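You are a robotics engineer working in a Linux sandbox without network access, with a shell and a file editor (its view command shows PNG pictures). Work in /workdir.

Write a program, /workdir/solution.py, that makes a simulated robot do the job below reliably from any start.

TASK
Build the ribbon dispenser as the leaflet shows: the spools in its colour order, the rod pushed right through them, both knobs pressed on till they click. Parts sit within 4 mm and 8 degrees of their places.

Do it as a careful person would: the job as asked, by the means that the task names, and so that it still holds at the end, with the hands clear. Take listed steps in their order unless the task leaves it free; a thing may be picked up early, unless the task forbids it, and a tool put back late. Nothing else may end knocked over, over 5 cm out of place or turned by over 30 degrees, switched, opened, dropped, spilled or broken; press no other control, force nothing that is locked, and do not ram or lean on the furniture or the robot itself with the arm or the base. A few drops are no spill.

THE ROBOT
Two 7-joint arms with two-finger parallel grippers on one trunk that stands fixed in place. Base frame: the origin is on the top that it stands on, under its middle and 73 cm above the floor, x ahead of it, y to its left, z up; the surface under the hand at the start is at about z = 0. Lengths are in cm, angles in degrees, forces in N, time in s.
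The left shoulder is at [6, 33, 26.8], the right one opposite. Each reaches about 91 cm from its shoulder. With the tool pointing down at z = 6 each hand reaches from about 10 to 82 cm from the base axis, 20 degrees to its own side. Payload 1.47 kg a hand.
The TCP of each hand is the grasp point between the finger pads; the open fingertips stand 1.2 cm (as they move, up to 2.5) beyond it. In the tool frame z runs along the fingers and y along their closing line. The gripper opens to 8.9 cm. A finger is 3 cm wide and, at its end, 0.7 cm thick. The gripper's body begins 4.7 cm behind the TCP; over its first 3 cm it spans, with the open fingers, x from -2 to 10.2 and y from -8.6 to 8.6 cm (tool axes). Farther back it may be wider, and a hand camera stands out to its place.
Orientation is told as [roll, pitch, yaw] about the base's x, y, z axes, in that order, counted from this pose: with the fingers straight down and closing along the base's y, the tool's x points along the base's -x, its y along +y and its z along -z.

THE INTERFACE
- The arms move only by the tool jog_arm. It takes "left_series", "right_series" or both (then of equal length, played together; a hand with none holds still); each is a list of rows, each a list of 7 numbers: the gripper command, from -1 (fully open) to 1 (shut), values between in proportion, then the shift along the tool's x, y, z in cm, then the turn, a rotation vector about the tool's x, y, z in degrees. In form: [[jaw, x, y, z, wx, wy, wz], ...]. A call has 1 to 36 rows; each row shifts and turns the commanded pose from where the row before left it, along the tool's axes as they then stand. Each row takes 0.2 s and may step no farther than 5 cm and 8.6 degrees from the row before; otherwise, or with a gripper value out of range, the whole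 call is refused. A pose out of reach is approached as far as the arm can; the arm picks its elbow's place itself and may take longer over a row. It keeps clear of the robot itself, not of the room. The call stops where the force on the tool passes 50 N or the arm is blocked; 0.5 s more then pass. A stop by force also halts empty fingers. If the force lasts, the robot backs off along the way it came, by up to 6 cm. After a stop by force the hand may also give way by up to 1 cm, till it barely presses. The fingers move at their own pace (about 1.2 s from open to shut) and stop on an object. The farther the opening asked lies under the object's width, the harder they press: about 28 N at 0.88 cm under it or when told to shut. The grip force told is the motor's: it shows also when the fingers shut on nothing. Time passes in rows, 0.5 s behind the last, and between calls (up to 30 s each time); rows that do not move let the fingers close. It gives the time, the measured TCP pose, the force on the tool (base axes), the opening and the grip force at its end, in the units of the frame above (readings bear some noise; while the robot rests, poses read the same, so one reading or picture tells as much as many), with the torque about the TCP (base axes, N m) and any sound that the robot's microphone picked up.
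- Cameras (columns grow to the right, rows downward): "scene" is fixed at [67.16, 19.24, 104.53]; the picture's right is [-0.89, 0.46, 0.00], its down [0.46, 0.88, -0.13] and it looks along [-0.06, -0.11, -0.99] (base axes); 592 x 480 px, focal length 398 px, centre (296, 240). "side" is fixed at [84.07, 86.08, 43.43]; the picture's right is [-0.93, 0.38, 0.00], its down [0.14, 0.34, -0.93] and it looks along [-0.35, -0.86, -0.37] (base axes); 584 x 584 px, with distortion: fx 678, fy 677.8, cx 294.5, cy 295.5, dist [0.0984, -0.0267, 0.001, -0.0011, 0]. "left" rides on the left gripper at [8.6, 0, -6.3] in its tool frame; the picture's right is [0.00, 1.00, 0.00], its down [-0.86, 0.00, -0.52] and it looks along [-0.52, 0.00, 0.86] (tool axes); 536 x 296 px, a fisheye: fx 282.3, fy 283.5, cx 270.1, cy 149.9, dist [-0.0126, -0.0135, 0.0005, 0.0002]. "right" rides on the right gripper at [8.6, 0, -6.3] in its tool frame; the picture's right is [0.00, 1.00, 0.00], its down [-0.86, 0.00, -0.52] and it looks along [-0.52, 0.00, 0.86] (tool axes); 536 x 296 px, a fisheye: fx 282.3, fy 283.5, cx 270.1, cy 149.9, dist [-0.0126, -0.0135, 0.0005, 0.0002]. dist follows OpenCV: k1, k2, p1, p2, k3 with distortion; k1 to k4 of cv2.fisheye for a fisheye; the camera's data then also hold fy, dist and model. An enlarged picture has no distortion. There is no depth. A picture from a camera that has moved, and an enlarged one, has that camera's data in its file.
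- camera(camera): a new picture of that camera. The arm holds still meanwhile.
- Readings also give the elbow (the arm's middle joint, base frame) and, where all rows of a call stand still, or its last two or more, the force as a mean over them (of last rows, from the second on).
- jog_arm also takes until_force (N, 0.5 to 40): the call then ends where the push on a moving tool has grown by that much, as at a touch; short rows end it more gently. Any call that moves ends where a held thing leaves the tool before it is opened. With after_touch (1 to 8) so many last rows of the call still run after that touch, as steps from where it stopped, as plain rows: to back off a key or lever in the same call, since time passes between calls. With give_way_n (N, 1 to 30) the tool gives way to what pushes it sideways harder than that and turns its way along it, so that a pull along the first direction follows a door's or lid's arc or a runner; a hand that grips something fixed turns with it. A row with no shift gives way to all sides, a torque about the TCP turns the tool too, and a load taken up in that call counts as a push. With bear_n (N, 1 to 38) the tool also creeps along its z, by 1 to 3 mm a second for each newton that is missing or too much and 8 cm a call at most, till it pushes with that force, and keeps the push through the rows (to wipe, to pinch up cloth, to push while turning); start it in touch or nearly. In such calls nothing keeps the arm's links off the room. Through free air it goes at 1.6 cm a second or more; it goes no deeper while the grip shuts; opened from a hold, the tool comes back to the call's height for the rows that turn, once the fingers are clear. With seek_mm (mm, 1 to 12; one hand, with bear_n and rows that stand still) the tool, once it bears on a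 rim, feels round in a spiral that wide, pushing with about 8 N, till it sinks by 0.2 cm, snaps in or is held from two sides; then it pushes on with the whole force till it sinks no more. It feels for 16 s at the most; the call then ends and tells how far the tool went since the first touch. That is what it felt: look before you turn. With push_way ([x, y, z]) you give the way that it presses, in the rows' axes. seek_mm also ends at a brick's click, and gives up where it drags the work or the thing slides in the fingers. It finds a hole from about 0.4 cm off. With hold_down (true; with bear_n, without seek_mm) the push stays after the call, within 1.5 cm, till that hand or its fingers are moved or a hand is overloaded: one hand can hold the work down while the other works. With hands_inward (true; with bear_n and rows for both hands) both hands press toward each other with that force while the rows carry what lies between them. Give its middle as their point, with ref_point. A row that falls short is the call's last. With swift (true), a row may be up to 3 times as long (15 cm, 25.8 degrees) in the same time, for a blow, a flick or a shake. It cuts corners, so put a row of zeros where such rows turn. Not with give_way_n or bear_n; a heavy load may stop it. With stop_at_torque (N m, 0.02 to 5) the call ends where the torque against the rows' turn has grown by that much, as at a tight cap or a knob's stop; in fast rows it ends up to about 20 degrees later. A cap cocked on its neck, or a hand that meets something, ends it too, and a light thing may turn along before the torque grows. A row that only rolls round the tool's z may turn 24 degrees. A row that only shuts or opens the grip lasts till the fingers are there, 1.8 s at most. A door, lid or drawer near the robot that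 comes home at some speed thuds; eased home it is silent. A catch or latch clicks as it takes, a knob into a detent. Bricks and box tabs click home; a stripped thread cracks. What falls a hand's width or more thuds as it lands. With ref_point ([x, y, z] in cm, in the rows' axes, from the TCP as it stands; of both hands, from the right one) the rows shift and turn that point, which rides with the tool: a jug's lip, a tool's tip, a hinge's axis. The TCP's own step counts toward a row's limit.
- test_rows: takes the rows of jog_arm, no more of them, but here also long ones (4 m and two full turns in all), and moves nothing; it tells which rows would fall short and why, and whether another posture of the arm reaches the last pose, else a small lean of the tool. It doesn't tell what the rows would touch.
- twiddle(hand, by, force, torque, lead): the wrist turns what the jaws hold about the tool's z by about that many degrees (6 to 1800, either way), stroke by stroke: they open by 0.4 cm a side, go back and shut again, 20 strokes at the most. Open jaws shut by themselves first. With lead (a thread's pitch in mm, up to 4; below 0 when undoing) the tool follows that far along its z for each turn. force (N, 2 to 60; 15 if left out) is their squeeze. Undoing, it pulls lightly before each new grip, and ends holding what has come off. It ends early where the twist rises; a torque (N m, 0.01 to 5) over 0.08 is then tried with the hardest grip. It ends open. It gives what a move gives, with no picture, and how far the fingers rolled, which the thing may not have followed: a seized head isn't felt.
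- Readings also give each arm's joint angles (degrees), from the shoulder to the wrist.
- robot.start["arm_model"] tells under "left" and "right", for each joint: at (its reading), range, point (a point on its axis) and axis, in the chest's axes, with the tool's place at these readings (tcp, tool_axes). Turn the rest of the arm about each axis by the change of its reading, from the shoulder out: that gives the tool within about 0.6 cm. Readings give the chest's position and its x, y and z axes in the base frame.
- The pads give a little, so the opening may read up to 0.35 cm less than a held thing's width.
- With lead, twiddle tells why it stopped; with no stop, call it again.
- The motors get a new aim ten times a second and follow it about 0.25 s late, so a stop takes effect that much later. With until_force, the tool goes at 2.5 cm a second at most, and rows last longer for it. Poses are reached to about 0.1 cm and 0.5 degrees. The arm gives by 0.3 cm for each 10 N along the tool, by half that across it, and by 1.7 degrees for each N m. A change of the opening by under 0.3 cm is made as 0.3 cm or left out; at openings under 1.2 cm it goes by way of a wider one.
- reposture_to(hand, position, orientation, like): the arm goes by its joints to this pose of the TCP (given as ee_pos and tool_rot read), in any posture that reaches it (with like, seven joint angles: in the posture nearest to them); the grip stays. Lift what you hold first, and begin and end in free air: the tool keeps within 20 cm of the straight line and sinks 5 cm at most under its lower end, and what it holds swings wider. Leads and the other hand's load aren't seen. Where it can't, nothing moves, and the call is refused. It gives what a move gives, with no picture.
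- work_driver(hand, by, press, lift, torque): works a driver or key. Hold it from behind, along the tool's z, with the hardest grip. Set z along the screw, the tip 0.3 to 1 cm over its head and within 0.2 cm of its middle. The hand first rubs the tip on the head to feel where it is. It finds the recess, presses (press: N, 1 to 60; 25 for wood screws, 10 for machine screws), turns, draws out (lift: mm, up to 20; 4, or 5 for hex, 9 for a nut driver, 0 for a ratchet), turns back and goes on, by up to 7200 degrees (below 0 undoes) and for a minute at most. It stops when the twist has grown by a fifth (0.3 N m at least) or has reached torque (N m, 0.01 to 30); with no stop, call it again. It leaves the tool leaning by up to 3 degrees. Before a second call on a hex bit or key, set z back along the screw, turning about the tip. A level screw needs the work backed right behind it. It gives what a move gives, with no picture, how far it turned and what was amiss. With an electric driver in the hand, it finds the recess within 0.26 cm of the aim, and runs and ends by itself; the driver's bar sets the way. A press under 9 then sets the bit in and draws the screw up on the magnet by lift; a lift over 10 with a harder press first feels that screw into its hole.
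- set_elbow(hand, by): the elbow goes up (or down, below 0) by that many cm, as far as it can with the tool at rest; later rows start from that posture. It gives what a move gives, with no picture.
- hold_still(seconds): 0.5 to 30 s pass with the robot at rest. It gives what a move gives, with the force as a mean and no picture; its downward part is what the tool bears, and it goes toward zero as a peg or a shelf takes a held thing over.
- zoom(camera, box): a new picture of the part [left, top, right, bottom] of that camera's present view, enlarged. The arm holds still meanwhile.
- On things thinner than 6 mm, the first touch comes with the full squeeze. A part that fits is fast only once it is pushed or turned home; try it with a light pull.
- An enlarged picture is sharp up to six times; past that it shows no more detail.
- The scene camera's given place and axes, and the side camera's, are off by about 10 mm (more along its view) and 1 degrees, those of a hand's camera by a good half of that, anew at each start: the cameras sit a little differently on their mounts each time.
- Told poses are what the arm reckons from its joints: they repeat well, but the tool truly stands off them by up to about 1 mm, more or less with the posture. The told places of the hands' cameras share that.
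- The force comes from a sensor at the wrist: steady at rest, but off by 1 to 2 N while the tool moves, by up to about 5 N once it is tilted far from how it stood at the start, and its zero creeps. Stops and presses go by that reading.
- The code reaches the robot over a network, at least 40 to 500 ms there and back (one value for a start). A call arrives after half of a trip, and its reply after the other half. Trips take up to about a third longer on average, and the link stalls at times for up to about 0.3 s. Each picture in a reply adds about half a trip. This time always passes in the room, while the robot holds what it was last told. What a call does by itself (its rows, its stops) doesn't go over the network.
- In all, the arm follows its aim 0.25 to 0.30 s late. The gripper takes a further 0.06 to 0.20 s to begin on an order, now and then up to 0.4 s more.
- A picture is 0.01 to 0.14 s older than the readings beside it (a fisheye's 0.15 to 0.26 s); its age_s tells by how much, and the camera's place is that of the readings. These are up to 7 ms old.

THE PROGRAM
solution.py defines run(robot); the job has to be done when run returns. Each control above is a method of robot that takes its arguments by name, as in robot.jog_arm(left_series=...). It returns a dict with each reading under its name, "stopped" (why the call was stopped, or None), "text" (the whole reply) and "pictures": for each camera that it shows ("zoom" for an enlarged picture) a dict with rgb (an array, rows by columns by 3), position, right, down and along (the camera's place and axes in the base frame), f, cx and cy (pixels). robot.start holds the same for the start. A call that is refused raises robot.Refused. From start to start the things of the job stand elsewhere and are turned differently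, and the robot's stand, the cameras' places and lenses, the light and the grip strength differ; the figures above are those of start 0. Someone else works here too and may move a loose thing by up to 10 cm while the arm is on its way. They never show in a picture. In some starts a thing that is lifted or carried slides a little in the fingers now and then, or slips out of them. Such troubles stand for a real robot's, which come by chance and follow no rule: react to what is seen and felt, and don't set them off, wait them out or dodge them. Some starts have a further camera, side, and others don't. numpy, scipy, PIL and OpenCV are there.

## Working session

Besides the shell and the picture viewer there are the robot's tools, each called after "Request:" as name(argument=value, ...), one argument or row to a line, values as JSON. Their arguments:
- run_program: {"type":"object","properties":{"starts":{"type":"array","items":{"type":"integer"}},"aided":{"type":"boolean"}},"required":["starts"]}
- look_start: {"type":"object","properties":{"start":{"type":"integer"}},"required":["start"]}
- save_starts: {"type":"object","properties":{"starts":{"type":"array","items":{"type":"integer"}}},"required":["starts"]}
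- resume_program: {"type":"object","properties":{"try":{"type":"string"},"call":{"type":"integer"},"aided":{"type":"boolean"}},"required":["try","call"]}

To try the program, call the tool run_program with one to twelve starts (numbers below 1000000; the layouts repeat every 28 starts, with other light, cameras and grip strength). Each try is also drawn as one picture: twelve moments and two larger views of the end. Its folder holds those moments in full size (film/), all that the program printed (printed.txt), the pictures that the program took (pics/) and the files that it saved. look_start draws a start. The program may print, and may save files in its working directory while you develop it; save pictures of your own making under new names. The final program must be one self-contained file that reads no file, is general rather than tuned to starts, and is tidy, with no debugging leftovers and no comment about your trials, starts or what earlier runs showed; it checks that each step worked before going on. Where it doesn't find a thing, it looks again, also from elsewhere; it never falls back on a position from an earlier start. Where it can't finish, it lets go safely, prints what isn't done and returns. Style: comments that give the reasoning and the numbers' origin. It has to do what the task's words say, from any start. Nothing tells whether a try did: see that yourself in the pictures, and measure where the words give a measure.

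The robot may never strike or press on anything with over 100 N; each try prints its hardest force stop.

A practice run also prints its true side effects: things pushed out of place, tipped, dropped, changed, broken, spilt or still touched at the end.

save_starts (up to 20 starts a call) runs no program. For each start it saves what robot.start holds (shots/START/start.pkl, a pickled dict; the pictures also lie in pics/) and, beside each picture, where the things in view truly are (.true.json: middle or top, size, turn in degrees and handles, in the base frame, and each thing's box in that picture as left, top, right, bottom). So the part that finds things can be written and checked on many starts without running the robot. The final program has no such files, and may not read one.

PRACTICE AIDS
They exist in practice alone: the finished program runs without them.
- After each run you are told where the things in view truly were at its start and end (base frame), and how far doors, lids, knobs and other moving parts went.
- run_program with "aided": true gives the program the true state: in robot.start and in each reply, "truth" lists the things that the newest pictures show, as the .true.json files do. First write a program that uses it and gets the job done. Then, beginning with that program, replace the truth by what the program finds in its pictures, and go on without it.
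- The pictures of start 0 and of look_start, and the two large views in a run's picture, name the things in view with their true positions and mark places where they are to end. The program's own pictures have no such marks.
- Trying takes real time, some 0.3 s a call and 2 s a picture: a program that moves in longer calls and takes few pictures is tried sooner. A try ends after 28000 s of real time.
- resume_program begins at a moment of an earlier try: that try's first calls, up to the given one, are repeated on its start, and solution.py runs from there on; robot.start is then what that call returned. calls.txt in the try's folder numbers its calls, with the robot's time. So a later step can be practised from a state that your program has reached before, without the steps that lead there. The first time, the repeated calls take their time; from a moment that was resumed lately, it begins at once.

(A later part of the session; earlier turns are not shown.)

```bash
cd /workdir && cp -r src src_ctx10 && sed -n 240,262p src/i_job.py && cat src/h_find.py
```

```text
            goal = hand.base @ rod.seat @ shift(y=out) @ swing(-Y, np.array([x, -ROD_LENGTH, z]))
            return self.tool_for(hand, rod, goal, place)

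        if not self.strung(hand.tool @ hand.load.frame):
            self.lift(hand, rod)
            self.travel(hand, tool(ROD_CLEAR + 1))
            hand.move(tool(ROD_CLEAR), step=0.3)
        for misses, aim in enumerate(0.2 * np.array(AIMS[:6])):
            blocked = False
            while not blocked and ends()[0][1] > 1.2:
                if ends()[0][1] > 4:  # nearer, the plate hides the handle
                    self.measure_load(hand)
                tip = ends()[1]
                if tip[1] > 0:
                    hand.settle(tool(ROD_CLEAR), 10)
                    self.sight_tip(hand, rod)
                elif tip[2] < -0.2:  # the holes bear it up
                    self.point_rod(hand, apply(hand.base @ rod.seat, (*tip[:2], -0.2)))
                out = ends()[0][1]
                blocked = hand.feel(tool(out, *aim), tool(max(out - 8, 0.8), *aim),
                                    force=LIGHT_TOUCH + misses / 2, step=0.2)
                log(' push', blocked, ends().round(2).tolist(), hand.force)
            if ends()[0][1] <= 1.2:  # the tip is out of the far plate
# --------------------------------------------------------------------------------------------------
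# Finding the base, the leaflet and the parts
# --------------------------------------------------------------------------------------------------

CELL = 10  # of a search: within it a part looks much the same from the camera
OVER_THE_MAT = grid(range(-3, 20, CELL), range(-35, 36, CELL), [-BASE_HEIGHT])
OVER_THE_TABLE = grid(range(-28, 23, CELL), range(-85, 86, CELL), [-BASE_HEIGHT])  # as far as the arms reach
RIBBON_BAND = np.vstack([apply(turn(Y, spin), grid([2.31], spread(0.35, 0.35), [0])) for spin in range(0, 360, 10)])
SEEN = 0.4           # true fits have a quality of 0.55 to 0.95, those that arise by chance under 0.3
PLAINLY_SEEN = 0.65  # more than a long part gets where it is fitted some way along itself


def fallen(board):
    """Whether the leaflet lies on its back: board and foot then form a tent."""
    return board[2, 2] < 0


def read_order(view, board):
    """The colours in the leaflet's drawing from above, from the rod's tip to its handle; None if they aren't plain."""
    swatch = grid([0], spread(0.15, 0.15), spread(0.8, 0.4))
    paper, *colours = (view.colour(apply(board, spots))
                       for spots in [LEAFLET_PAPER, *[swatch + spot for spot in LEAFLET_SPOOLS]])
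    if any(colour is None for colour in [paper, *colours]):
        return None
    names = name_ribbons(colours - paper + (0.85, 0, 0), list(RIBBONS))  # paper is that much brighter than the mat
    return list(names.values()) if len(names) == len(colours) else None


class Finder(Bench):
    def __init__(self, robot):
        super().__init__(robot)
        self.first_view = None  # the scene camera's, with its true pose

    # ---- Views

    def overview(self):
        """The scene camera's view with the hands parked, pieced together three times as large."""
        for hand in self.hands:
            self.park(hand)
        whole = self.robot.camera(camera="scene")["pictures"]["scene"]
        third = np.array(whole["rgb"].shape[1::-1]) / 3
        boxes = [np.r_[np.floor(third * tile), np.ceil(third * tile + third - 0.01)] for tile in np.ndindex(3, 3)]
        zooms = [self.robot.zoom(camera="scene", box=box.astype(int).tolist())["pictures"]["zoom"] for box in boxes]
        view = View(mosaic(whole, zooms, 3), told_camera(whole))
        for hand in self.hands:
            spine = np.vstack([hand.posture(hand.tool, hand.swivel()), apply(hand.tool, -5 * Z)])
            view.leave_out(np.vstack(np.linspace(spine[:-1], spine[1:], 12)), LINK_RADIUS)
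        return view

    def high_views(self):
        """The hands' views from a height that is safe while nothing is known yet."""
        for aside, hand in itertools.product((5, 25), self.hands):
            self.away.discard(hand)
            hand.move(shift(55, aside * np.sign(hand.shoulder[1]), PARK_HEIGHT) @ FINGERS_DOWN)
            view = hand.look()
            self.park(hand)
            yield view

    def sweep(self, xs=(12, -4), ys=(-27, 0, 27), distance=34):
        """The hands' views of these spots; by default those of the mat, piece by piece."""
        for x, y in itertools.product(xs, ys):
            spot = apply(self.base.frame, (x, y, 0))
            hand = self.nearest_hand(spot)
            if self.go_and_see(hand, spot, self.yaws(0, 45, -45, 180), (-20, -30, 0), distance):
                yield hand.look()

    def surveys(self):
        """New views, each with the cells to search in it, the most promising first.

        The scene camera's also tells whether the base or the leaflet has been moved.
        """
        if self.first_view:
            view = self.overview()
            view.camera = self.first_view.camera
            base = self.see_base(view, 0.01)
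            if base.quality > SEEN and max(np.divide(apart(base.frame, self.base.frame), (0.25, 0.7))) > 1:
                self.move_base(base.frame @ inverse(self.base.frame))
            self.see_leaflet(view, self.leaflet[0].frame)
            for view.earlier, cells in ((self.first_view, OVER_THE_TABLE), (None, OVER_THE_MAT)):
                yield view, cells
        for view in itertools.chain(self.sweep(), self.sweep((8, -16), (-60, 60), 42)):
            middle = view.eye - view.camera[:3, 2] * view.eye[2] / view.camera[2, 2]
            yield view, OVER_THE_TABLE[np.linalg.norm(apply(self.base.frame, OVER_THE_TABLE) - middle, axis=1) < 30]

    # ---- The base and the leaflet

    def see_base(self, view, doubt):
        """The base in the scene camera's view, whose height and tilt may be off by doubt cm and degrees."""
        fits = []
        for guess in filter(None, (self.base, find_base(view))):
            ray = (guess.point - view.eye) / (guess.point - view.eye)[2]
            frames = [pose((height - guess.point[2]) * ray) @ guess.frame @ turn(Z, spin)
                      for height in self.base.point[2] + spread(4 * doubt, 1) for spin in spread(1, 0.5)]
            fits.append(best_fit(BASE, frames, grid(spread(0.8, 0.1), spread(0.8, 0.1), [0]), [view],
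                                 (1, 1, 2 * doubt, doubt, doubt, 1), self.things(self.base), blur=0.1))
        fit = max(fits, key=lambda fit: fit.quality)
        view.grey = mat_hue(view, fit.frame)
        return fit

    def set_leaflet(self, board, doubt=0):
        """While its place is in doubt, it stands in the way at all the corners of that range."""
        offsets = np.unique(grid((-doubt, doubt), (-doubt, doubt), [doubt / 2]), axis=0)
        self.leaflet = [Thing(shape, pose(offset) @ frame) for offset in offsets
                        for shape, frame in ((LEAFLET, board), (LEAFLET_FOOT, board @ LEAFLET_TO_FOOT))]

    def see_leaflet(self, view, guess):
        pivot, tilt, offsets = pose(guess[:3, 3]), 0, grid(*[spread(2, 0.4)] * 3)
        if fallen(guess):  # it may be propped up on other things, or have been slid
            tilt, offsets = 4, grid(*[spread(6, 0.5)] * 2, (LEAFLET_FALLEN - guess)[2, 3] + spread(0.5, 0.5))
        frames = [pivot @ turn(angles) @ inverse(pivot) @ guess
                  for angles in grid(spread(tilt, 2), spread(tilt, 2), spread(2 * tilt, 2))]
        slack = (1, 1, 1, 0.5 + tilt / 2, 0.5 + tilt / 2, 2)
        fit = best_fit(LEAFLET, frames, offsets, [view], slack, blur=0.25, pivot=pivot)
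        log('leaflet', fit.quality, fit.point)
        fit = fit if fit.quality > SEEN else find_leaflet(view)
        if fit:
            self.set_leaflet(fit.frame)
        return fit

    def colour_order(self, views, board):
        """As the leaflet shows it in these views, or else from near by."""
        def close_views():
            spot = apply(board, LEAFLET_SPOOLS[4])
            for hand in self.hands:
                if self.go_and_see(hand, spot, [heading(board[:3, 1]) + yaw for yaw in (-90, 90)], (15, 0), 32):
                    yield hand.look()

        for view in itertools.chain(views, close_views()):
            if (fit := self.see_leaflet(view, board)) and (colours := read_order(view, fit.frame)):
                return colours
        raise Mishap("the leaflet can't be read")

    # ---- The first survey

    def take_stock(self):
        view, self.holders, self.parts = self.overview(), [], []
        self.base.frame, board = (self.roughly(find, view) for find in (find_base, find_leaflet))
        self.ground = [Thing(shape, self.base.frame) for shape in (MAT, TABLE)]
        self.set_leaflet(board, doubt=2.5)  # as far as the scene camera's told pose may lead astray
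        self.calibrate(self.hands[0])

        seen, views = self.see_base(view, 1), []
        log('align', seen.quality, difference(self.base.frame, seen.frame))
        if seen.quality > SEEN:
            correction = self.base.frame @ inverse(seen.frame)
            view.camera, board = correction @ view.camera, correction @ board
            self.first_view, views = view, [view]
        self.parts = parts_in_order(self.colour_order(views, board))
        self.calibrate(self.hands[1])

        wanted = [RACK, RACK, PLATE_STAND, ROD_RESTS]
        for view in itertools.chain(views, self.sweep()):
            wanted = [holder for holder in wanted if not self.find_holder(view, holder)]
            self.find_loose_parts(view)
            if not wanted:
                break

    def roughly(self, find, view):
        for fit in filter(None, map(find, itertools.chain([view], self.high_views()))):
            return fit.frame
        raise Mishap("the base or the leaflet is nowhere to be seen")

    def find_holder(self, view, holder):
        """Notes the holder, and the parts that its slots are seen to hold; False if it isn't in view."""
        def contents(block):
            slots = [Thing(holder.part, block.frame @ pose(slot)) for slot in holder.slots]
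            return [Fit(slot.shape, slot.frame, [view], (0.1, 0.1, 0.02, 0.3, 0.3, 1),
                        [*self.things(), block, *[other for other in slots if other is not slot]]) for slot in slots]

        fits = self.search(view, holder.filled, all_round(0, [0], 2.5, holder.sweep), OVER_THE_MAT, "beech")
        log('holder', [(round(float(f.quality), 2), f.point) for f in fits[:2]])
        if not fits:
            return False
        # A rack fits nearly as well one slot farther on, but then an end slot is empty.
        self.holders.append(max((Thing(holder.shape, fit.frame) for fit in fits),
                                key=lambda block: sum(fit.quality for fit in contents(block))))
        fits = [fit for fit in contents(self.holders[-1]) if fit.quality > SEEN]
        log('  slots', [round(float(f.quality), 2) for f in fits])
        parts = [part for part in self.parts if part.shape is holder.part and part.frame is None]
        pairs = zip(parts, fits)
        if holder is RACK:
            paints = {part.paint: part for part in parts}
            mat = view.colour(apply(self.holders[-1].frame, grid((-4.5, 4.5), spread(9, 1), [0])))[0]
            colours = [view.colour(apply(fit.frame, RIBBON_BAND), fits + self.holders) - (mat, 0, 0) for fit in fits]
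            pairs = [(paints[name], fits[index]) for index, name in name_ribbons(colours, list(paints)).items()]
        for part, fit in pairs:
            part.frame, part.home = fit.frame, inverse(self.base.frame) @ fit.frame
        return True

    def find_loose_parts(self, view):
        for part in self.parts:
            if part.kind in (BARS, KNOBS) and part.frame is None:
                upright = [rest for rest in part.kind.rests if rest[2, 2] > 0.99]
                for fit in self.search(view, part.shape, upright, OVER_THE_MAT, part.paint)[:1]:
                    part.frame, part.home = fit.frame, inverse(self.base.frame) @ fit.frame
                    log('loose', part.name, fit.quality, fit.point)

    # ---- Searching

    def search(self, view, shape, lies, cells, paint, rise=0):
        """Where the shape is seen to lie in one of these ways, apart from all that is known; the surest first.

        It may lie on other things, up to rise cm nearer to the camera.
        """
        view.discount(self.things())
        offsets = grid(spread(CELL / 2 + 0.1, 0.3), spread(CELL / 2 + 0.1, 0.3), [0]) @ self.base.frame[:3, :3].T
        likely, tried, fits = [], [], []
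        for cell in cells:
            cell = self.base.frame @ pose(cell)
            if sample(view.heeded, view.project(cell[:3, 3] + offsets)[None]).any():
                likely += scan(shape, [cell @ lie for lie in lies], offsets, [view], 0.18, paint=paint, peaks=2)[:20]
        for _, frame in sorted(likely, key=lambda entry: -entry[0]):
            if len(fits) < 8 and sum(apart(frame, other)[0] < 1.5 for other in tried) < 2 and self.vacant(shape, frame):
                tried.append(frame)
                frame = self.on_top(shape, frame, unit(view.eye - frame[:3, 3]), rise)
                fits.append(Fit(shape, frame, [view], (0.3, 0.3, 0.03, 0.3, 0.3, 4), self.things(),
                                reach=0.3, pivot=pose(frame[:3, 3])))
        view.discount([])
        log('  search', [round(float(f.quality), 2) for f in fits])
        return sorted((fit for fit in fits if fit.quality > SEEN), key=lambda fit: -fit.quality)

    def vacant(self, shape, frame):
        """Whether it may lie there: no known part that looks like it takes up a good share of its room."""
        skin = apply(frame, some_of(shape.skin, 60))
        return all(np.mean(part.distances(skin) < 0.1) < 0.35 for part in self.parts
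                   if part.frame is not None and (part.shape is shape or part.paint == shape.paint))

    def on_top(self, shape, frame, ray, rise):
        """The pose, moved along the ray till it lies within no known thing."""
        skin = apply(frame, some_of(shape.skin, 60))
        free = (step for step in np.arange(0, rise, 0.3)
                if all(thing.distance(skin + step * ray) > -0.25 for thing in self.things()))
        return pose(next(free, 0) * ray) @ frame

    def examine(self, part, guess, ray=None):
        """Looks from three sides whether the part is about there, or some way along the ray; its fit, or None."""
        bounds, skin = part.shape.bounds, some_of(part.shape.skin, 60)
        centre, views = apply(guess, bounds.centre), []
        hand = self.nearest_hand(centre)
        for roll in (-80, 0, 80):
            yaws = [heading(centre - hand.shoulder) + share * roll for share in (1, 0.5, 1.5)]
            if self.go_and_see(hand, centre, yaws, (0, -20, -40), 19 + 1.2 * bounds.half.max()):
                views.append(hand.look(surroundings(apply(guess, skin), 2)))
        if len(views) < 2:
            return None
        frames = [pose(centre, (self.base.frame @ lie)[:3, :3]) @ pose(-bounds.centre)
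                  for lie in part.kind.rests + part.kind.leanings]
        frames = [frame for frame in frames if Thing(part.shape, guess).distances(apply(frame, skin)).max() < 2.2]
        depths = spread(0.9, 0.3)[:, None] * Z if ray is None else spread(2.7, 0.3)[:, None] * unit(ray)
        offsets = (grid(spread(0.6, 0.2), spread(0.6, 0.2), [0]) + depths[:, None]).reshape(-1, 3)
        slack = (0.5, 0.5, 0.5, 10, 10, 10)
        fit = best_fit(part.shape, [guess, *frames], offsets, views, slack, self.things(), tries=8)
        log('examine', part.name, fit.quality, difference(self.base.frame, fit.frame))
        colours = [view.colour(apply(fit.frame, part.shape.painted), [fit, *self.things()]) for view in views]
        hue, slack = PAINTS[part.paint]
        log('   colours', colours)
        if (fit.quality < SEEN or not self.vacant(part.shape, fit.frame)
                or all(colour is None or np.linalg.norm(colour[1:] - hue) > slack + 0.12 for colour in colours)):
            return None
        return fit

    def sightings(self, part, last):
        """What close looks show at the places where the part may be, the likeliest first."""
        kind, tried = part.kind, []
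        if last is not None:
            yield self.examine(part, last)
        for count, (view, cells) in enumerate(self.surveys()):
            for lies, paint in ((kind.rests, part.paint), (kind.leanings, part.paint), (kind.rests, None)):
                for fit in self.search(view, part.shape, lies, cells, paint, rise=9)[:3]:
                    if all(apart(fit.frame, other)[0] > 1.5 for other in tried):
                        tried.append(fit.frame)
                        yield self.examine(part, fit.frame, fit.point - view.eye)
            for place in (part.seat, part.home):  # between its neighbours, little of it shows from far
                if count == 0 and place is not None:
                    yield self.examine(part, self.base.frame @ place)

    def locate(self, part):
        """Finds a part that may have been moved or have fallen. A middling fit counts if no better one turns up."""
        last, part.frame, fits = part.frame, None, []
        for fit in filter(None, self.sightings(part, last)):
            fits.append(fit)
            if fit.quality > PLAINLY_SEEN:
                break
        if not fits:
            raise Lost(f"the {part.name} is nowhere to be seen")
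        part.frame = max(fits, key=lambda fit: fit.quality).frame
```

```bash
cd /workdir && cat src/g_bench.py && cat src/f_plan.py
```

```text
# --------------------------------------------------------------------------------------------------
# The bench: what stands where, and how the hands get about among it
# --------------------------------------------------------------------------------------------------

PARK_HEIGHT = 38     # the fingertips then clear the leaflet's top edge, 26 cm up, by a hand's width
PARK_SPOTS = {"left": (42, 17), "right": (42, -17)}  # from the shoulders
LIGHT_TOUCH = 4      # N: above the sensor's error in motion, below the 6 N at which the mat begins to slide
LINK_RADIUS = 5.3    # of the arm's links and joints
SWIVELS = spread(45, 15)  # of the elbow, out of its highest place
# The upper arm's root is thicker and bulges towards the trunk: balls, by their offset, their place along it and radius.
ARM_ROOT = np.array([(4, 0, 6.75), (4, 3, 6.75), (4, 6, 6.75), (3, 9, 6.9), (2, 12, 6.4), (0, 7, 6.3), (0, 10, 6.3)])


class Bench:
    def __init__(self, robot):
        self.robot = robot
        self.hands = [Hand(robot, side) for side in ("left", "right")]
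        self.away = set()  # the parked hands
        self.base, self.ground, self.leaflet, self.holders, self.parts = Thing(BASE, None), [], [], [], []

    def things(self, *but):
        return [thing for thing in [self.base, *self.leaflet, *self.holders, *self.parts]
                if thing.frame is not None and thing not in but]

    def move_base(self, change):
        """The base has turned out to lie elsewhere; so then does the mat, with all that is on it."""
        for thing in self.ground + self.things(*self.leaflet):
            thing.frame = change @ thing.frame
        for hand in self.hands:
            hand.base = change @ hand.base

    def nearest_hand(self, point):
        return min(self.hands, key=lambda hand: np.linalg.norm(point - hand.shoulder))

    def yaws(self, *turns):
        """Headings that are counted from the base's."""
        return heading(self.base.frame[:3, 0]) + np.array(turns)

    # ---- Room to move

    def room(self, tool, opening, *but):
        """How near the gripper comes to anything."""
        skin = apply(tool, gripper_shape(round(opening, 1)).skin)
        return min((thing.distance(skin) for thing in self.ground + self.things(*but)), default=2)

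    def elbow_room(self, hand, tool, swivel):
        """How near the arm beyond its root comes to the leaflet, the one tall thing on the bench; 2 cm are ample."""
        spine = hand.posture(tool, swivel)
        if spine is None:
            return -LINK_RADIUS
        points = np.vstack(np.linspace(spine[:-1], spine[1:], 20))
        points = points[np.linalg.norm(points - hand.shoulder, axis=1) > 9]
        return min((thing.distance(points, LINK_RADIUS + 2) - LINK_RADIUS for thing in self.leaflet), default=2)

    def arm_room(self, hand, tool, swivel):
        """The same with the arm's root, which may be within a few mm of the leaflet's corner all the time."""
        spine, room = hand.posture(tool, swivel), self.elbow_room(hand, tool, swivel)
        if spine is None:
            return room
        upper = unit(spine[1] - spine[0])
        inward = unit(np.cross(Z, upper)) * np.sign(hand.shoulder[1] * hand.lean_back(spine))
        balls = spine[0] + ARM_ROOT[:, :2] @ [inward, upper]
        return min([room, *[(thing.distances(balls) - ARM_ROOT[:, 2]).min() for thing in self.leaflet]])

    def arm_fits(self, hand, tool):
        return any(self.elbow_room(hand, tool, swivel) > 0.6 for swivel in sorted(SWIVELS, key=abs))

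    def strays(self, tool):
        """Whether the gripper is where unknown things may stand."""
        skin = apply(tool, gripper_shape(FULL_OPENING).skin)
        return bool(self.ground) and Thing(UNCHARTED, self.base.frame).distance(skin) < 1

    def passes(self, hand, tool):
        if hand.load:  # with room for it to slide down in the fingers by 1 cm, or to tip by 14 degrees
            skin = apply(tool @ hand.load.frame, hand.load.shape.skin)
            skin[:, 2] -= np.maximum(np.linalg.norm(skin - tool[:3, 3], axis=1) / 4, 1)
            if min(thing.distance(skin) for thing in self.ground + self.things()) < 0.7:
                return False
        return (hand.keeps_off_wall(tool, 13) and self.room(tool, max(hand.width, hand.opening)) > 1.0
                and not self.strays(tool) and self.arm_fits(hand, tool))

    def route(self, hand, target):
        """Up, across and down again, no higher than it takes to clear everything; None if no height does."""
        for height in np.arange(min(hand.tool[2, 3], target[2, 3]), PARK_HEIGHT + 5):
            start, end = (hand.raised(tool, height) for tool in (hand.tool, target))
            way = hand.between(start, end, 1.5)
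            stops = [start, hand.raised(way[len(way) // 2], 0), end]
            if all(self.passes(hand, tool) for leg in zip(stops, stops[1:]) for tool in hand.between(*leg, 1.5)):
                return stops
        return None

    def follow(self, hand, targets, then=None):
        """Moves through the targets in stretches, between which the elbow is put in order.

        Left to itself it wanders, in the end to the wall behind. So it is kept straight up or, where the upper
        arm may graze the leaflet on the way or at the pose that it is then to take, steered step by step.
        """
        poses, done = hand.path(targets, 3.5), 0
        tools = [*poses, poses[-1] if then is None else then]
        rooms = np.array([[self.arm_room(hand, tool, swivel) for swivel in SWIVELS] for tool in tools])
        tight = (rooms.min(1) < 1) & [hand.keeps_off_wall(tool, -6) for tool in tools]  # an upright arm can't swivel
        for index, steer in enumerate(tight[1:]):
            if index > done and (steer or index in (done + 9, len(poses) - 1)):
                stretch, done = poses[done + 1:index + 1], index
                if not any(map(self.strays, stretch)):
                    hand.move(*stretch, step=2.0 if hand.load else 3.6)
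                elif hand.feel(*stretch, force=LIGHT_TOUCH + 1, step=0.5):
                    raise Mishap(f"the {hand.side} hand met something")
            if steer:
                self.steer_elbow(hand, rooms[index], rooms[index + 1:][tight[index + 1:]].min(0))
            elif index == done and not tight[index] and self.passes(hand, hand.tool):
                hand.untwist()

    def steer_elbow(self, hand, here, ahead):
        """To the swivel with the most room, ahead and on the elbow's way to it; of equal ones a near, small one."""
        now = hand.swivel()
        on_the_way = [here[(SWIVELS - now) * (SWIVELS - swivel) <= 0].min() for swivel in SWIVELS]
        effort = (abs(SWIVELS - now) + 2 * abs(SWIVELS)) / 600 + abs(SWIVELS) * list(map(hand.turns_root_back, SWIVELS))
        hand.swing_elbow(SWIVELS[np.argmax(np.minimum(ahead, on_the_way) - effort)])

    def travel(self, hand, target, then=None, alone=True):
        """Brings the hand to the target; unless it is a helper, the other hand makes way first."""
        for other in self.hands:
            if alone and other is not hand:
                self.park(other)
        ends = self.route(hand, target)
        if ends is None:
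            raise Mishap(f"no free way for the {hand.side} hand")
        self.away.discard(hand)
        self.follow(hand, [*ends, target], then)

    def park(self, hand):
        """Out to its own side, clear of the other arm and of the scene camera's view, with the upper arm upright."""
        if hand not in self.away:
            target = shift(*hand.shoulder[:2] + PARK_SPOTS[hand.side], PARK_HEIGHT) @ FINGERS_DOWN
            ends = self.route(hand, target) if self.leaflet else None
            self.follow(hand, ends or [shift(z=PARK_HEIGHT - hand.tool[2, 3]) @ hand.tool, target])
            self.away.add(hand)

    def go_and_see(self, hand, point, yaws, pitches, distance, alone=True):
        """Takes the first of these stands that has room, with the point in the middle of the picture. False if none."""
        for pitch, yaw in itertools.product(pitches, yaws):
            tool = turn(Z, yaw) @ turn(Y, pitch) @ FINGERS_DOWN
            tool = pose(point - apply(tool @ hand.mount, distance * Z), tool[:3, :3])
            hand.opening = FULL_OPENING
            if hand.reaches(tool) and self.arm_fits(hand, tool) and self.room(tool, FULL_OPENING) > 1.5:
                if self.route(hand, tool):
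                    self.travel(hand, tool, alone=alone)
                    return True
        return False

    # ---- The hands' cameras

    def calibrate(self, hand):
        """Finds how the camera sits on its mount, and the base's exact pose, from views of the base all round."""
        fits, hand.base, hand.mount = [], self.base.frame, hand.told_mount
        for y, roll, pitch, distance in ((6, 0, -10, 27), (8, 0, 0, 19), (8, -80, 0, 19), (-6, -40, -20, 19),
                                         (-6, 70, 0, 19), (8, 60, 20, 19), (10, 110, 0, 21), (10, -30, -20, 21)):
            spot = apply(hand.base, (1.5, y, 0))
            if len(fits) == 6 or not self.go_and_see(hand, spot, [hand.bearing(pose(spot)) + roll], [pitch], distance):
                continue
            view = hand.look(apply(hand.base, grid((-4, 7), (y - 7, y + 7), [0])) if fits else None)
            view.grey = hand.grey = mat_hue(view, hand.base)
            # The scene camera is up to 4 cm off; a hand's views disagree by up to 2 cm till they are reconciled.
            fit = self.fit_base(view, hand.base, (4.5, 2.2, 2.2, 1.0)[min(len(fits), 3)])
            log(' view', fit.quality, difference(pose(), fit.frame), difference(hand.base, fit.frame)[:3])
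            if fit.quality > 0.45:
                fits.append(fit)
                hand.base = pose(fit.point) @ turn(Z, heading(fit.frame[:3, 0]))
                fits = self.reconcile(hand, fits) if len(fits) > 2 else fits
        if len(fits) > 3:  # pictures tell the height to 3 mm only
            fits = self.reconcile(hand, fits, height=self.touch(hand, apply(hand.base, (4.0, 3.0, 0))))
        log('calib', hand.side, np.r_[difference(hand.told_mount, hand.mount), hand.base[:2, 3], heading(hand.base[:3, 0])].round(3).tolist(), hand.base[2, 3], [round(float(f.quality), 2) for f in fits])
        if sum(fit.quality > 0.55 for fit in fits) < 4:
            raise Mishap(f"the {hand.side} camera's views of the base don't agree")
        for thing in [self.base, *self.ground]:
            thing.frame = hand.base

    def fit_base(self, view, guess, reach):
        """The base within reach cm of the guess. It fits nearly as well one pocket or one chamfer's width aside."""
        slack, step = (1, 1, 1, 1, 1, 2), max(reach / 15, 0.2)
        fit = best_fit(BASE, [guess @ turn(Z, spin) for spin in spread(reach / 1.5, 1.5)],
                       grid(spread(reach, step), spread(reach, step), spread(reach / 1.5, 2.5 * step)),
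                       [view], slack, self.leaflet, blur=0.2)
        fit = max((Fit(BASE, fit.frame @ shift(y=aside), [view], slack, self.leaflet)
                   for aside in spread(reach + 1, POCKET_PITCH)), key=lambda fit: fit.quality)
        for _ in range(2):
            offsets = grid(*[spread(0.3, 0.05)] * 2, spread(0.3, 0.15)) @ view.camera[:3, :3].T
            fit = max(fit, best_fit(BASE, [fit.frame], offsets, [view], slack, self.leaflet, blur=0.04),
                      key=lambda fit: fit.quality)
        return fit

    def reconcile(self, hand, fits, height=None):
        """Sets the camera's mount and the base's pose so that all these fits agree; gives them as they then are."""
        def misses(values):
            hand.mount = hand.told_mount @ nudge(values[:6])
            hand.base = shift(*values[6:8], values[8] if height is None else height) @ turn(Z, values[9])
            residuals = [values[:6]]
            for view, local, pixels, normals, weights, _ in (match for fit in fits for match in fit.matches):
                view.camera = view.tool @ hand.mount
                residuals.append(weights * ((view.project(apply(hand.base, local)) - pixels) * normals).sum(1))
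            return np.concatenate(residuals)

        views = [match[0] for fit in fits for match in fit.matches]
        values = np.r_[difference(hand.told_mount, hand.mount), hand.base[:3, 3], heading(hand.base[:3, 0])]
        for _ in range(3):  # with the views in agreement, edges that lie close together are told apart anew
            values = least_squares(misses, values, loss="soft_l1", f_scale=1.0).x
            misses(values)
            fits = [Fit(BASE, hand.base, [view], (0.003, 0.003, 0.003, 0.01, 0.01, 0.01), self.leaflet, reach=0.06)
                    for view in views]
        return fits

    def touch(self, hand, spot):
        """The height of the surface near the spot, as the fingertips feel it."""
        hand.opening = 1.8
        tool = pose(spot + fingertip(hand.opening) * Z) @ turn(Z, heading(spot - hand.shoulder)) @ FINGERS_DOWN
        self.travel(hand, shift(z=2) @ tool)
        if not hand.feel(shift(z=-2) @ tool, force=4, step=0.15):
            raise Mishap(f"the {hand.side} hand doesn't feel the base")
        height = hand.tool[2, 3] - fingertip(hand.width)
        hand.move(shift(z=4) @ tool)
        return height
# --------------------------------------------------------------------------------------------------
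# The kinds of part: how each may lie, and how it can be held
# --------------------------------------------------------------------------------------------------

@dataclasses.dataclass(eq=False)
class Grasp:
    tool: np.ndarray  # in the part's axes
    width: float
    cost: float


@dataclasses.dataclass(eq=False)
class Kind:
    shape: Shape
    flips: list        # half turns that leave the part as it was
    spin_axis: object  # the axis about which it is round, if any
    rests: list        # how it may lie on a flat top
    leanings: list     # how it may lie against something
    grasps: list
    hover: float       # how far over its place it hangs for the last look: just clear of what it goes in or on
    caught: float      # from this height down, its place holds it from all sides


def across(point, width, lean, beside, below, cost=0.0):
    """From above, closing along the part's x and leaning towards +y; with the camera to the -y and the +y side.

    The corners of the 3 cm pads reach by beside to the -y side of the point, and by below under it.
    """
    tip = np.add(point, (0, 1.5 * np.cos(np.radians(lean)) - beside, 1.5 * np.sin(np.radians(lean)) - below))
    tool = pose(tip) @ turn(X, -lean) @ shift(z=fingertip(width))
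    return [Grasp(tool @ turn(Z, side) @ FINGERS_DOWN, width, cost) for side in (-90, 90)]


def grasps(point, width, *ways):
    return [grasp for way in ways for grasp in across(point, width, *way)]


def lengthwise(point, length, depth):
    """For a part that lies on its -y side: from straight above, closing along its z."""
    return [Grasp(pose(point) @ turn(Y, 90) @ grasp.tool, length, 3) for grasp in across(0 * Z, length, 90, depth, 1.5)]


def half_turns(*axes):
    return [np.eye(4)] + [turn(axis, 180) for axis in axes]


def all_round(height, tilts, step, sweep=360, spins=(0,)):
    return [turn(Z, yaw) @ shift(z=height) @ turn(X, tilt) @ turn(Y, spin)
            for tilt in tilts for spin in spins for yaw in np.arange(0, sweep, step)]


# Spools stand 0.56 cm apart, too near for a finger, so they go in by their rims. The pads end short of the
# neighbour, 1.46 cm aside, and of the base, 1.5 cm below. Leaning grasps reach farther. Those that end within the
# part's own thickness take it off a flat top after a fall: to stand it up or, from straight above, to lay it elsewhere.
SPOOLS = Kind(
    SPOOL, half_turns(Z), Y, all_round(0.9, [90], 360) + all_round(2.5, [0], 10, 180),
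    all_round(2.2, range(15, 90, 15), 15),
    grasps((0, 0, 0), 5.0, (0, 1.1, 0.85), (15, 1.15, 1.2), (30, 1.2, 1.25), (42, 1.2, 1.25, 1), (42, 2.0, 1.0),
           (55, 2.0, 1.0), (32, 0.7, 1.25, 2), (42, 0.7, 1.25, 4), (65, 0.6, 1.4, 1), (90, 0.65, 1.5), (90, 0, 1.5, 3)),
    hover=1.6, caught=0.6)
# Plates stand as near to the spools, so they too are held by their edges.
PLATES = Kind(
    PLATE, half_turns(Z), None, all_round(0.3, [90], 10) + all_round(3.5, [0], 10, 180),
    all_round(1.5, (45, 70), 15, spins=range(0, 360, 30)),
    grasps((0, 0, 0), 5.6, (0, 0.9, 1.1), (20, 1.2, 1.25), (35, 1.6, 1.25), (32, 0.12, 1.3, 2), (42, 0.12, 1.3, 4),
           (90, 0.12, 1.5)) + lengthwise((0, 0, 0.15), 6.3, 0.12), hover=2.0, caught=0.9)
# The pads stay 0.4 cm behind the handle's face, so that it can go right up to the plate.
RODS = Kind(
    ROD, half_turns(), Y, all_round(0.9, [1.1], 1.5), all_round(2, (-10, -5, 5, 10), 1.5),
    grasps((0, 1.9, 0), 1.8, (0, 1.5, 1.15), (0, 1.5, 0.65, 1)), hover=1.0, caught=0.4)
# The bar is held off its middle, so that the camera looks down on one of its holes.
BARS = Kind(
    BAR, half_turns(X, Y, Z), None, all_round(0.5, [0], 2, 180) + all_round(0.8, [0], 2, 180, [90]),
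    all_round(1.5, (6, 12), 2, spins=(0, 90)), grasps((0, 3.5, 0), 1.6, (0, 1.5, 0.3))[1:], hover=2.4, caught=1.2)
KNOBS = Kind(
    KNOB, half_turns(), Z, [pose()] + all_round(0.9, [90], 15) + all_round(1.7, [180], 360),
    all_round(1, (40, 140), 30),
    grasps((0, 0, 0.7), 1.8, (0, 1.5, 0.45), (32, 0.7, 1.05, 2), (42, 0.7, 1.2, 4), (90, 0.65, 1.5))[1:]
    + lengthwise((0, 0, 0.85), 1.7, 0.65), hover=1.4, caught=0.52)


class Part(Thing):
    """Its frame is None while it is held or lost.

    In the base's axes are its seat, its home, where it first lay, and the side from which its seat is best seen.
    """

    def __init__(self, kind, name, seat, open_side, paint=None):
        super().__init__(kind.shape, None)
        self.kind, self.name, self.seat, self.open_side, self.home = kind, name, seat, open_side, None
        self.paint, self.done = paint or kind.shape.paint, False

    def alike(self, frame):
        """The poses that leave the part looking the same as in this one."""
        frames, axis = [frame @ flip for flip in self.kind.flips], self.kind.spin_axis
        if axis is None:
            return frames
        if axis is Y:  # count the spins from the one that has z on top
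            frames = [frame @ turn(Y, np.degrees(np.arctan2(frame[2, 0], frame[2, 2]))) for frame in frames]
        return [frame @ turn(axis, spin) for frame in frames for spin in range(0, 360, 5 if axis is Y else 15)]

    def nearest_alike(self, frame, other):
        """Of the poses alike to frame, the one that is turned least from the other."""
        frames, axis = [frame @ flip for flip in self.kind.flips], self.kind.spin_axis
        if axis is not None:
            frames = [pose(frame[:3, 3]) @ swing(other[:3, :3] @ axis, frame[:3, :3] @ axis) @ pose(axes=other[:3, :3])
                      for frame in frames]
        return min(frames, key=lambda frame: apart(frame, other)[1])

    def off(self, frame, goal):
        """How far any of its painted points lies beside its place at the goal, and how far over it."""
        offsets = apply(frame, self.shape.painted) - apply(self.nearest_alike(goal, frame), self.shape.painted)
        return np.linalg.norm(offsets[:, :2], axis=1).max(), offsets[:, 2].max()


def parts_in_order(colours):
    """The leaflet's steps: the spools one after the other, the end plates, the rod, the guide bar, the knobs."""
    ends = ((-1, "first"), (1, "second"))
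    return [*[Part(SPOOLS, f"{colour} spool", shift(0, (place - 4.5) * POCKET_PITCH, AXLE_Z), Y, colour)
              for place, colour in enumerate(colours)],
            *[Part(PLATES, f"{name} end plate", shift(0, end * SLOT_Y, AXLE_Z), end * Y) for end, name in ends],
            Part(RODS, "rod", shift(0, SLOT_Y + 0.3, AXLE_Z), -Y),
            Part(BARS, "guide bar", shift(PIN_X, 0, COLLAR + 0.5), X),
            *[Part(KNOBS, f"{name} knob", shift(PIN_X, end * PIN_Y, COLLAR + 1), X) for end, name in ends]]
```

```bash
cd /workdir && cat src/e_hand.py; cat final.sh; cat head.txt; cat ed.py; cat t43.py; cat dev_res.py
```

```text
# --------------------------------------------------------------------------------------------------
# One arm with its gripper and its camera
# --------------------------------------------------------------------------------------------------

FULL_OPENING = 8.9
TOOL_AT_ZERO = np.diag([-1.0, 1.0, -1.0])             # the tool's axes where its angles read zero
FINGERS_DOWN = pose(axes=np.diag([1.0, -1.0, -1.0]))  # the camera on the +x side, the fingers closing along y


class Mishap(Exception):
    """A step didn't go as planned; it may be tried again."""


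class Lost(Exception):
    """The job can't be finished."""


def fingertip(opening):
    """How far the fingertips stand beyond the TCP: they swing on 5.5 cm links, from 1.2 cm (open) to 2.5."""
    return np.sqrt(5.5 ** 2 - (opening / 2 - 0.9) ** 2) - 3.0


@functools.cache
def gripper_shape(opening):
    shape, half, tip = Shape(), opening / 2, fingertip(opening)
    for side in (-1, 1):
        shape.solid((-1.5, side * half, tip - 4.0), (1.5, side * (half + 0.7), tip))            # finger
        shape.solid((-0.9, side * half, tip - 4.0), (0.9, side * (half + 1.25), tip - 0.9))     # its backing
        shape.solid((-1.5, side * half, tip - 6.0), (1.5, side * (half + 3.0), tip - 3.6))      # knuckle
        shape.solid((-1.5, side * 2.0, -9.5), (1.5, side * (6.4 + half / 2), tip - 5.9))        # links
    shape.solid((-2.0, -5.2, -7.7), (2.0, 5.2, -4.7))                                           # palm
    shape.solid((-3.8, -5.2, -16.0), (3.8, 5.2, -7.7))                                          # body
    shape.solid((-6.0, -2.0, -12.5), (-3.8, 2.0, -8.0))                                         # box on its back
    shape.solid((7.0, -1.4, -9.0), (10.6, 1.4, -5.2))                                           # camera
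    return shape


@functools.cache
def finger_screen(opening):
    """The fingers as they hide things from the hand's camera, a little larger than they are."""
    shape, half, tip = Shape(), opening / 2, fingertip(opening)
    for side in (-1, 1):
        shape.solid((-1.7, side * half, -5), (1.7, side * (half + 1.0), tip + 0.2))
        shape.solid((-1.3, side * half, -5), (1.3, side * (half + 1.5), tip - 0.7))
    return shape


class Hand:
    def __init__(self, robot, side):
        self.robot, self.side = robot, side
        self.opening, self.grey, self.clicks, self.bumps = FULL_OPENING, (0, 0), 0, 0
        self.load = None  # what it holds, posed in the tool's axes
        self.base = None  # the base's pose as this arm reckons it: the two differ by a mm or so
        self.read(robot.start)
        self.aim = self.tool
        self.lens = robot.camera(camera=side)["pictures"][side]
        self.mount = self.told_mount = inverse(self.tool) @ told_camera(self.lens)

        self.model = model = {name: np.array(robot.start["arm_model"][side][name])
                              for name in ("at", "point", "axis", "tcp", "tool_axes")}
        self.chest = pose(robot.start["chest position"], np.transpose(robot.start["chest axes"]))
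        shoulder, elbow, wrist = model["point"][[1, 3, 5]]
        self.shoulder = apply(self.chest, shoulder)
        self.upper_arm, self.forearm = np.linalg.norm(elbow - shoulder), np.linalg.norm(wrist - elbow)
        self.elbow_offset = np.linalg.norm(np.cross(elbow - shoulder, model["axis"][2]))
        self.hand_length = abs((model["tcp"] - wrist) @ model["axis"][6])
        self.wrist_offset = np.linalg.norm(np.cross(model["tcp"] - wrist, model["axis"][6]))
        self.roll_sense = -np.sign((model["tcp"] - wrist) @ model["axis"][6])

    def read(self, reply):
        reading = {name[len(self.side) + 1:]: value for name, value in reply.items() if name.startswith(self.side)}
        axes = Rotation.from_euler("xyz", reading["tool_rot"], degrees=True).as_matrix() @ TOOL_AT_ZERO
        self.tool = pose(reading["ee_pos"], axes)
        self.width, self.force = reading["width"], np.array(reading["contact_force"])
        self.joints, self.elbow = np.array(reading["joint angles"]), np.array(reading["elbow"])
        self.clicks += bool(re.search(r"heard:.*(snap|click)", reply["text"]))

    @property
    def holding(self):
        """Told to go 1 cm under a part's width, empty fingers get there."""
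        return self.width > self.opening + 0.4

    # ---- The arm's geometry

    def bearing(self, tool):
        return heading(tool[:3, 3] - self.shoulder)

    def lean_and_roll(self, tool):
        """The tool's lean off the vertical as a rotation vector, and its roll from the middle of the wrist's range."""
        lean = unit(np.cross(-Z, tool[:3, 2])) * angle_between(-Z, tool[:3, 2])
        return lean, (heading((turn(-lean) @ tool)[:3, 0]) - self.bearing(tool) + 180) % 360 - 180

    def posture(self, tool, swivel=0):
        """The arm's spine from the shoulder to the gripper, with the elbow swung that far out of its highest place.

        None where the elbow would be folded up or stretched straight.
        """
        down = tool[:3, 2]
        top = tool[:3, 3] - self.hand_length * down
        along = top - self.shoulder
        for _ in range(3):  # the wrist stands off the tool's axis on the side that the forearm comes from
            wrist = top - self.wrist_offset * unit(along - (along @ down) * down)
            span, line = np.linalg.norm(wrist - self.shoulder), unit(wrist - self.shoulder)
            part = (span ** 2 + self.upper_arm ** 2 - self.forearm ** 2) / (2 * span)
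            bend = (np.cos(np.radians(swivel)) * unit(Z - line[2] * line)
                    + np.sin(np.radians(swivel)) * unit(line[0] * Y - line[1] * X))
            elbow = self.shoulder + part * line + np.sqrt(max(self.upper_arm ** 2 - part ** 2, 0)) * bend
            along = wrist - elbow
        if not 17 < span < self.upper_arm + self.forearm - 1.0:
            return None
        upper = unit(elbow - self.shoulder)
        crank = elbow + self.elbow_offset * unit((line @ upper) * upper - line)  # the upper arm's axis ends here
        return np.array([self.shoulder, crank, elbow, wrist, top, tool[:3, 3] - 16 * down])

    def swivel(self):
        """How far the elbow now stands out of its highest place."""
        spines = {swivel: self.posture(self.tool, swivel) for swivel in range(-90, 91, 5)}
        return min(spines, key=lambda swivel: abs(swivel) if spines[swivel] is None
                   else np.linalg.norm(spines[swivel][2] - self.elbow))

    def lean_back(self, spine):
        """How far the upper arm stands out behind the shoulder, where a wall may be."""
        return (self.shoulder - spine[1]) @ unit((spine[3] - self.shoulder) * (1, 1, 0))

    def keeps_off_wall(self, tool, limit=11):
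        spine = self.posture(tool)
        return spine is not None and self.lean_back(spine) < limit

    def turns_root_back(self, swivel):
        """Whether this swivel points the upper arm so far across the trunk that its bulging root faces that wall."""
        spine = self.posture(self.tool, swivel)
        return spine is not None and heading(spine[1] - spine[0]) * np.sign(self.shoulder[1]) < -70

    def reaches(self, tool):
        """Whether it gets there with the wrist neither straight nor flipped, and 20 degrees off its last stop."""
        if not self.keeps_off_wall(tool):
            return False
        elbow, wrist, top = self.posture(tool)[2:5]
        return (angle_between(wrist - elbow, tool[:3, 2]) > 32 and angle_between(top - wrist, tool[:3, 0]) < 155
                and unit(top - wrist) @ (unit(wrist - self.shoulder) + Z) > -0.3)

    def raised(self, tool, height):
        """The pose lifted to that height at least, and drawn in or out where it lies too far or too near."""
        tool, out = shift(z=max(height - tool[2, 3], 0)) @ tool, unit((tool[:3, 3] - self.shoulder) * (1, 1, 0))
        tools = (pose(step * out) @ tool for step in sorted(spread(20, 1), key=abs))
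        return next(filter(self.keeps_off_wall, tools), tool)

    def reckon(self, joints):
        """The elbow's place and the tool's pose at these joint angles."""
        frames = [self.chest]
        for point, axis, angle in zip(self.model["point"], self.model["axis"], joints - self.model["at"]):
            frames.append(frames[-1] @ pose(point) @ turn(unit(axis), angle) @ pose(-point))
        return apply(frames[3], self.model["point"][3]), frames[-1] @ pose(self.model["tcp"], self.model["tool_axes"].T)

    def between(self, start, end, step):
        """Poses from start to end, rolling the way round that stays within the wrist's range."""
        (lean0, roll0), (lean1, roll1) = self.lean_and_roll(start), self.lean_and_roll(end)
        near_stop = np.sign(self.roll_sense * self.joints[6])  # at half a turn, only the joint tells which side
        roll0, roll1 = (roll + 360 * near_stop if roll * near_stop < -165 and abs(self.joints[6]) > 120 else roll
                        for roll in (roll0, roll1))
        first = np.r_[start[:3, 3], lean0, roll0 + self.bearing(start)]
        change = np.r_[end[:3, 3], lean1, roll1 + self.bearing(end)] - first
        turning = np.linalg.norm(change[3:6]) + abs(change[6])
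        count = int(np.ceil(max(np.linalg.norm(change[:3]) / step, turning / min(8, 6 * step), 1)))
        states = first + np.arange(1, count + 1)[:, None] / count * change
        return [pose(state[:3]) @ turn(state[3:6]) @ turn(Z, state[6]) @ FINGERS_DOWN for state in states]

    # ---- Moving

    def jog(self, steps, **options):
        jaw = float(np.clip(1 - 2 * self.opening / FULL_OPENING, -1, 1))
        rows = [[jaw, *map(float, step)] for step in steps]
        for first in range(0, len(rows), 36):
            reply = self.robot.jog_arm(**{self.side + "_series": rows[first:first + 36]}, **options)
            self.read(reply)
            if reply["stopped"]:
                break
        # Rows count from the commanded pose, round which the tool scatters by 0.4 mm. So that pose is reckoned
        # from the rows and only drawn towards the reading, unless a stop has set it anew.
        self.aim = functools.reduce(np.matmul, map(nudge, steps), self.aim)
        distance, angle = apart(self.aim, self.tool)
        share = 1 if reply["stopped"] or distance > 0.25 or angle > 1 else 0.35
        self.aim = self.aim @ nudge(share * difference(self.aim, self.tool))
        return reply

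    def path(self, targets, step):
        poses = [self.aim]
        for target in targets:
            poses += self.between(poses[-1], target, step)
        return poses

    def steps_to(self, targets, step):
        poses = self.path(targets, step)
        return [difference(a, b) for a, b in zip(poses, poses[1:])]

    def move(self, *targets, step=3.0):
        """Through free air, step cm to a row."""
        reply = self.jog(self.steps_to(targets, step))
        if not reply["stopped"] and apart(self.tool, targets[-1])[0] > 0.25:  # it began bent by a push
            reply = self.jog(self.steps_to(targets[-1:], step))
        distance, angle = apart(self.tool, targets[-1])
        self.bumps += bool(reply["stopped"] and not self.load)
        if reply["stopped"] or distance > 1 or angle > 3 or np.linalg.norm(self.force) > 18:
            trouble = Lost if self.bumps > 2 else Mishap  # something unseen stands in the way
            raise trouble(f"the {self.side} arm fell short: {reply['stopped'] or 'held back or out of reach'}")

    def settle(self, target, lever):
        """Goes by the readings till points as far as lever from the TCP are within 0.8 mm sideways.

        The joints stick in small steps and then jump, so each new try takes a run-up.
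        """
        self.move(target, step=1.0)
        for _ in range(4):
            aside, turned = np.linalg.norm((self.tool - target)[:2, 3]), apart(self.tool, target)[1]
            if np.hypot(aside, lever * np.radians(turned)) < 0.08:
                break
            self.move(shift(0.06, 0.06, 0.6) @ target @ turn(Z, 1.5), target, step=0.3)

    def feel(self, *targets, force, step=0.3):
        """Towards the targets; True if the push grew by force on the way. Short steps keep the overshoot small."""
        stopped = self.jog(self.steps_to(targets, step), until_force=force)["stopped"]
        if stopped and "force" not in stopped:
            raise Mishap(f"the {self.side} arm fell short: {stopped}")
        return bool(stopped)

    def press(self, force, floor):
        """From a light touch: pushes down up to the force, the TCP's height floor or a click, and eases off.

        The arm gives mostly in its shoulder, by 0.4 mm a newton. Aimed straight down it would therefore also
        shove outward and drag the loose mat; so it aims round the shoulder and yields to what pushes sideways.
        """
        rest, clicks, aim = self.force, self.clicks, self.tool[:3, 3]
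        out = self.tool[:3, 3] - self.shoulder
        way = np.r_[out[:2] * out[2] / (out[:2] @ out[:2]), -1]
        for _ in range(14):
            push = self.force - rest
            if push[2] > force - 1 or self.tool[2, 3] < floor or self.clicks > clicks:
                break
            step = way * np.clip(0.04 * (force - push[2]), 0.08, 0.12 + force / 250) + np.r_[0.015 * push[:2], 0]
            aim = aim + step
            if self.jog([np.r_[step @ self.tool[:3, :3], 0, 0, 0]])["stopped"]:
                return
            log('   press', self.tool[:3, 3], self.force)
        self.jog([np.r_[(self.tool[:3, 3] - aim) @ self.tool[:3, :3] / 2, 0, 0, 0]] * 2)
        log('   eased', self.tool[:3, 3], self.force)
        self.aim = self.tool

    def reposture(self, miss):
        """With the tool at rest, to the posture near by that brings miss(joints, elbow) nearest to zero."""
        def misses(joints):
            elbow, tool = self.reckon(joints)
            return np.r_[difference(self.tool, tool), miss(joints, elbow)]

        angles = Rotation.from_matrix(self.tool[:3, :3] @ TOOL_AT_ZERO).as_euler("xyz", degrees=True)
        before = self.joints
        like = least_squares(misses, self.joints).x
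        self.read(self.robot.reposture_to(hand=self.side, position=self.tool[:3, 3].tolist(),
                                          orientation=angles.tolist(), like=like.tolist()))
        self.aim = self.tool
        log('  repostured', self.side, before, self.joints, self.elbow)

    def swing_elbow(self, swivel):
        """In short stages, since the joints' straight way leads the tool astray."""
        now = self.swivel()
        if abs(swivel - now) > 5 and self.posture(self.tool) is not None:
            stages = np.linspace(now, swivel, int(abs(swivel - now) / 21) + 2)[1:]
            for spine in [self.posture(self.tool, stage) for stage in stages]:
                if spine is not None:
                    self.reposture(lambda joints, elbow: 0.2 * (elbow - spine[2]))

    def untwist(self):
        """Takes the roll out of the upper arm, in stages as well; not where that would lean it back.

        With the hand out to the side some roll is left in, lest the arm's bulging root turn to the front.
        """
        spine, goal = self.posture(self.tool), np.clip(self.joints[0] + self.joints[2], -20, 0)
        if abs(self.joints[2] - goal) < 20 or spine is None or self.lean_back(spine) > 7:
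            return
        if self.lean_back(spine) * np.sign(self.joints[1]) > 3:
            return  # a shoulder that faces away from the hand can come round only while the upper arm is upright
        if abs(self.swivel()) > 20:  # from there, the roll might as well be taken out by letting the elbow sink
            self.swing_elbow(15 * np.sign(self.swivel()))
        for roll in np.linspace(self.joints[2], goal, int(abs(self.joints[2] - goal) / 28) + 2)[1:]:
            self.reposture(lambda joints, elbow: 0.05 * np.r_[joints[2] - roll, elbow - spine[2]])

    def set_opening(self, opening):
        self.opening = opening
        self.jog(np.zeros((3, 6)))

    # ---- Looking

    def look(self, points=None):
        """The camera's whole view, or an enlarged one round the points."""
        self.read(self.robot.hold_still(seconds=0.5))  # a picture is up to 0.26 s older than its readings
        if points is None:
            picture = self.robot.camera(camera=self.side)["pictures"][self.side]
        else:
            local = apply(inverse(self.tool @ self.mount), points)
            local[:, 2] = np.maximum(local[:, 2], 0.1)
            box = square_round(lens_pixels(self.lens, local), self.lens)
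            picture = self.robot.zoom(camera=self.side, box=box)["pictures"]["zoom"]
        # The camera's axes are told more finely than the tool's angles.
        self.tool = pose(self.tool[:3, 3], (told_camera(picture) @ inverse(self.told_mount))[:3, :3])
        fingers = Thing(finger_screen(round(self.width, 1)), self.tool)
        return View(picture, self.tool @ self.mount, self.tool, [fingers], self.grey)


def square_round(pixels, picture):
    """A square box within the picture round those pixels that it holds, for six times enlargement at most."""
    size = np.array(picture["rgb"].shape[1::-1])
    pixels = np.clip(pixels, 0, size)
    half = np.clip(np.ptp(pixels, axis=0).max() / 2 + 4, size.max() / 12, size.min() / 2)
    middle = np.clip((pixels.min(0) + pixels.max(0)) / 2, half, size - half)
    return [int(value) for value in (*(middle - half), *(middle + half))]
#!/bin/bash
python3 - <<'P'
import glob,re
parts=[open(f).read().rstrip('\n') for f in sorted(glob.glob('src/*.py'))]
text=open('head.txt').read()+'\n'+'\n\n\n'.join(parts)+'\n'
keep=[l for l in text.split('\n') if not re.match(r'\s*(log\(|for k, view in enumerate\(views\): save_view|robot = Spy|before = self\.joints)',l)]
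text='\n'.join(keep).replace('for cost, hand, grasp, pick, place in sorted(plans','for _, hand, grasp, pick, place in sorted(plans')
open('solution.py','w').write(text)
import ast;ast.parse(text)
for i,l in enumerate(keep,1):
    if len(l)>120: print(i,len(l),l)
for w in ('log(','Spy','save_view','robot.n','robot.t'):
    for i,l in enumerate(keep,1):
        if w in l and 'np.log(' not in l: print('HOOK',i,l)
print(len(keep),'lines')
P
"""Builds the ribbon dispenser as its leaflet shows: ten spools, two end plates, the rod, the guide bar, two knobs.

The scene camera tells roughly where things stand, and the leaflet gives the spools' order. Each hand then calibrates
its own camera on the base. Every part is measured where it lies, in the fingers and in its seat, by fitting its
edges to pictures, and the last millimetres go by feel. A part that has been moved or has fallen is looked for
and taken again.
"""
def sub(f,a,b):
    f='/workdir/src/'+f; s=open(f).read(); assert s.count(a)==1,(f,a,s.count(a)); open(f,'w').write(s.replace(a,b))
def span(f,a,b,new):
    f='/workdir/src/'+f; s=open(f).read(); i=s.index(a); j=s.index(b,i+1) if b else len(s); open(f,'w').write(s[:i]+new+s[j:])
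exec(open('off.py').read())
import time
d='runs/039_start2818'; S=states(d); n=min(m for m in S if m>1009); b,_,_=at(d,n)
w,z=scene_of(d,1); view=View(mosaic(w,z,3),b.scene_cam); print(len(z))
f=find_base(view); print(f and (f.quality,f.point,heading(f.frame[:3,0])))
t=time.time(); f=b.see_base(view,0.01); print(f.quality,f.point,heading(f.frame[:3,0]),time.time()-t)
def run(robot):
    b = resumed(robot)
    b.install(b.parts[-3], sure=False)
    for p in b.parts[-2:]: b.install(p)
    print(b.inspect(b.parts)); b.tidy_up()
    log('END', b.robot.n, b.robot.t, [h.clicks for h in b.hands])
```

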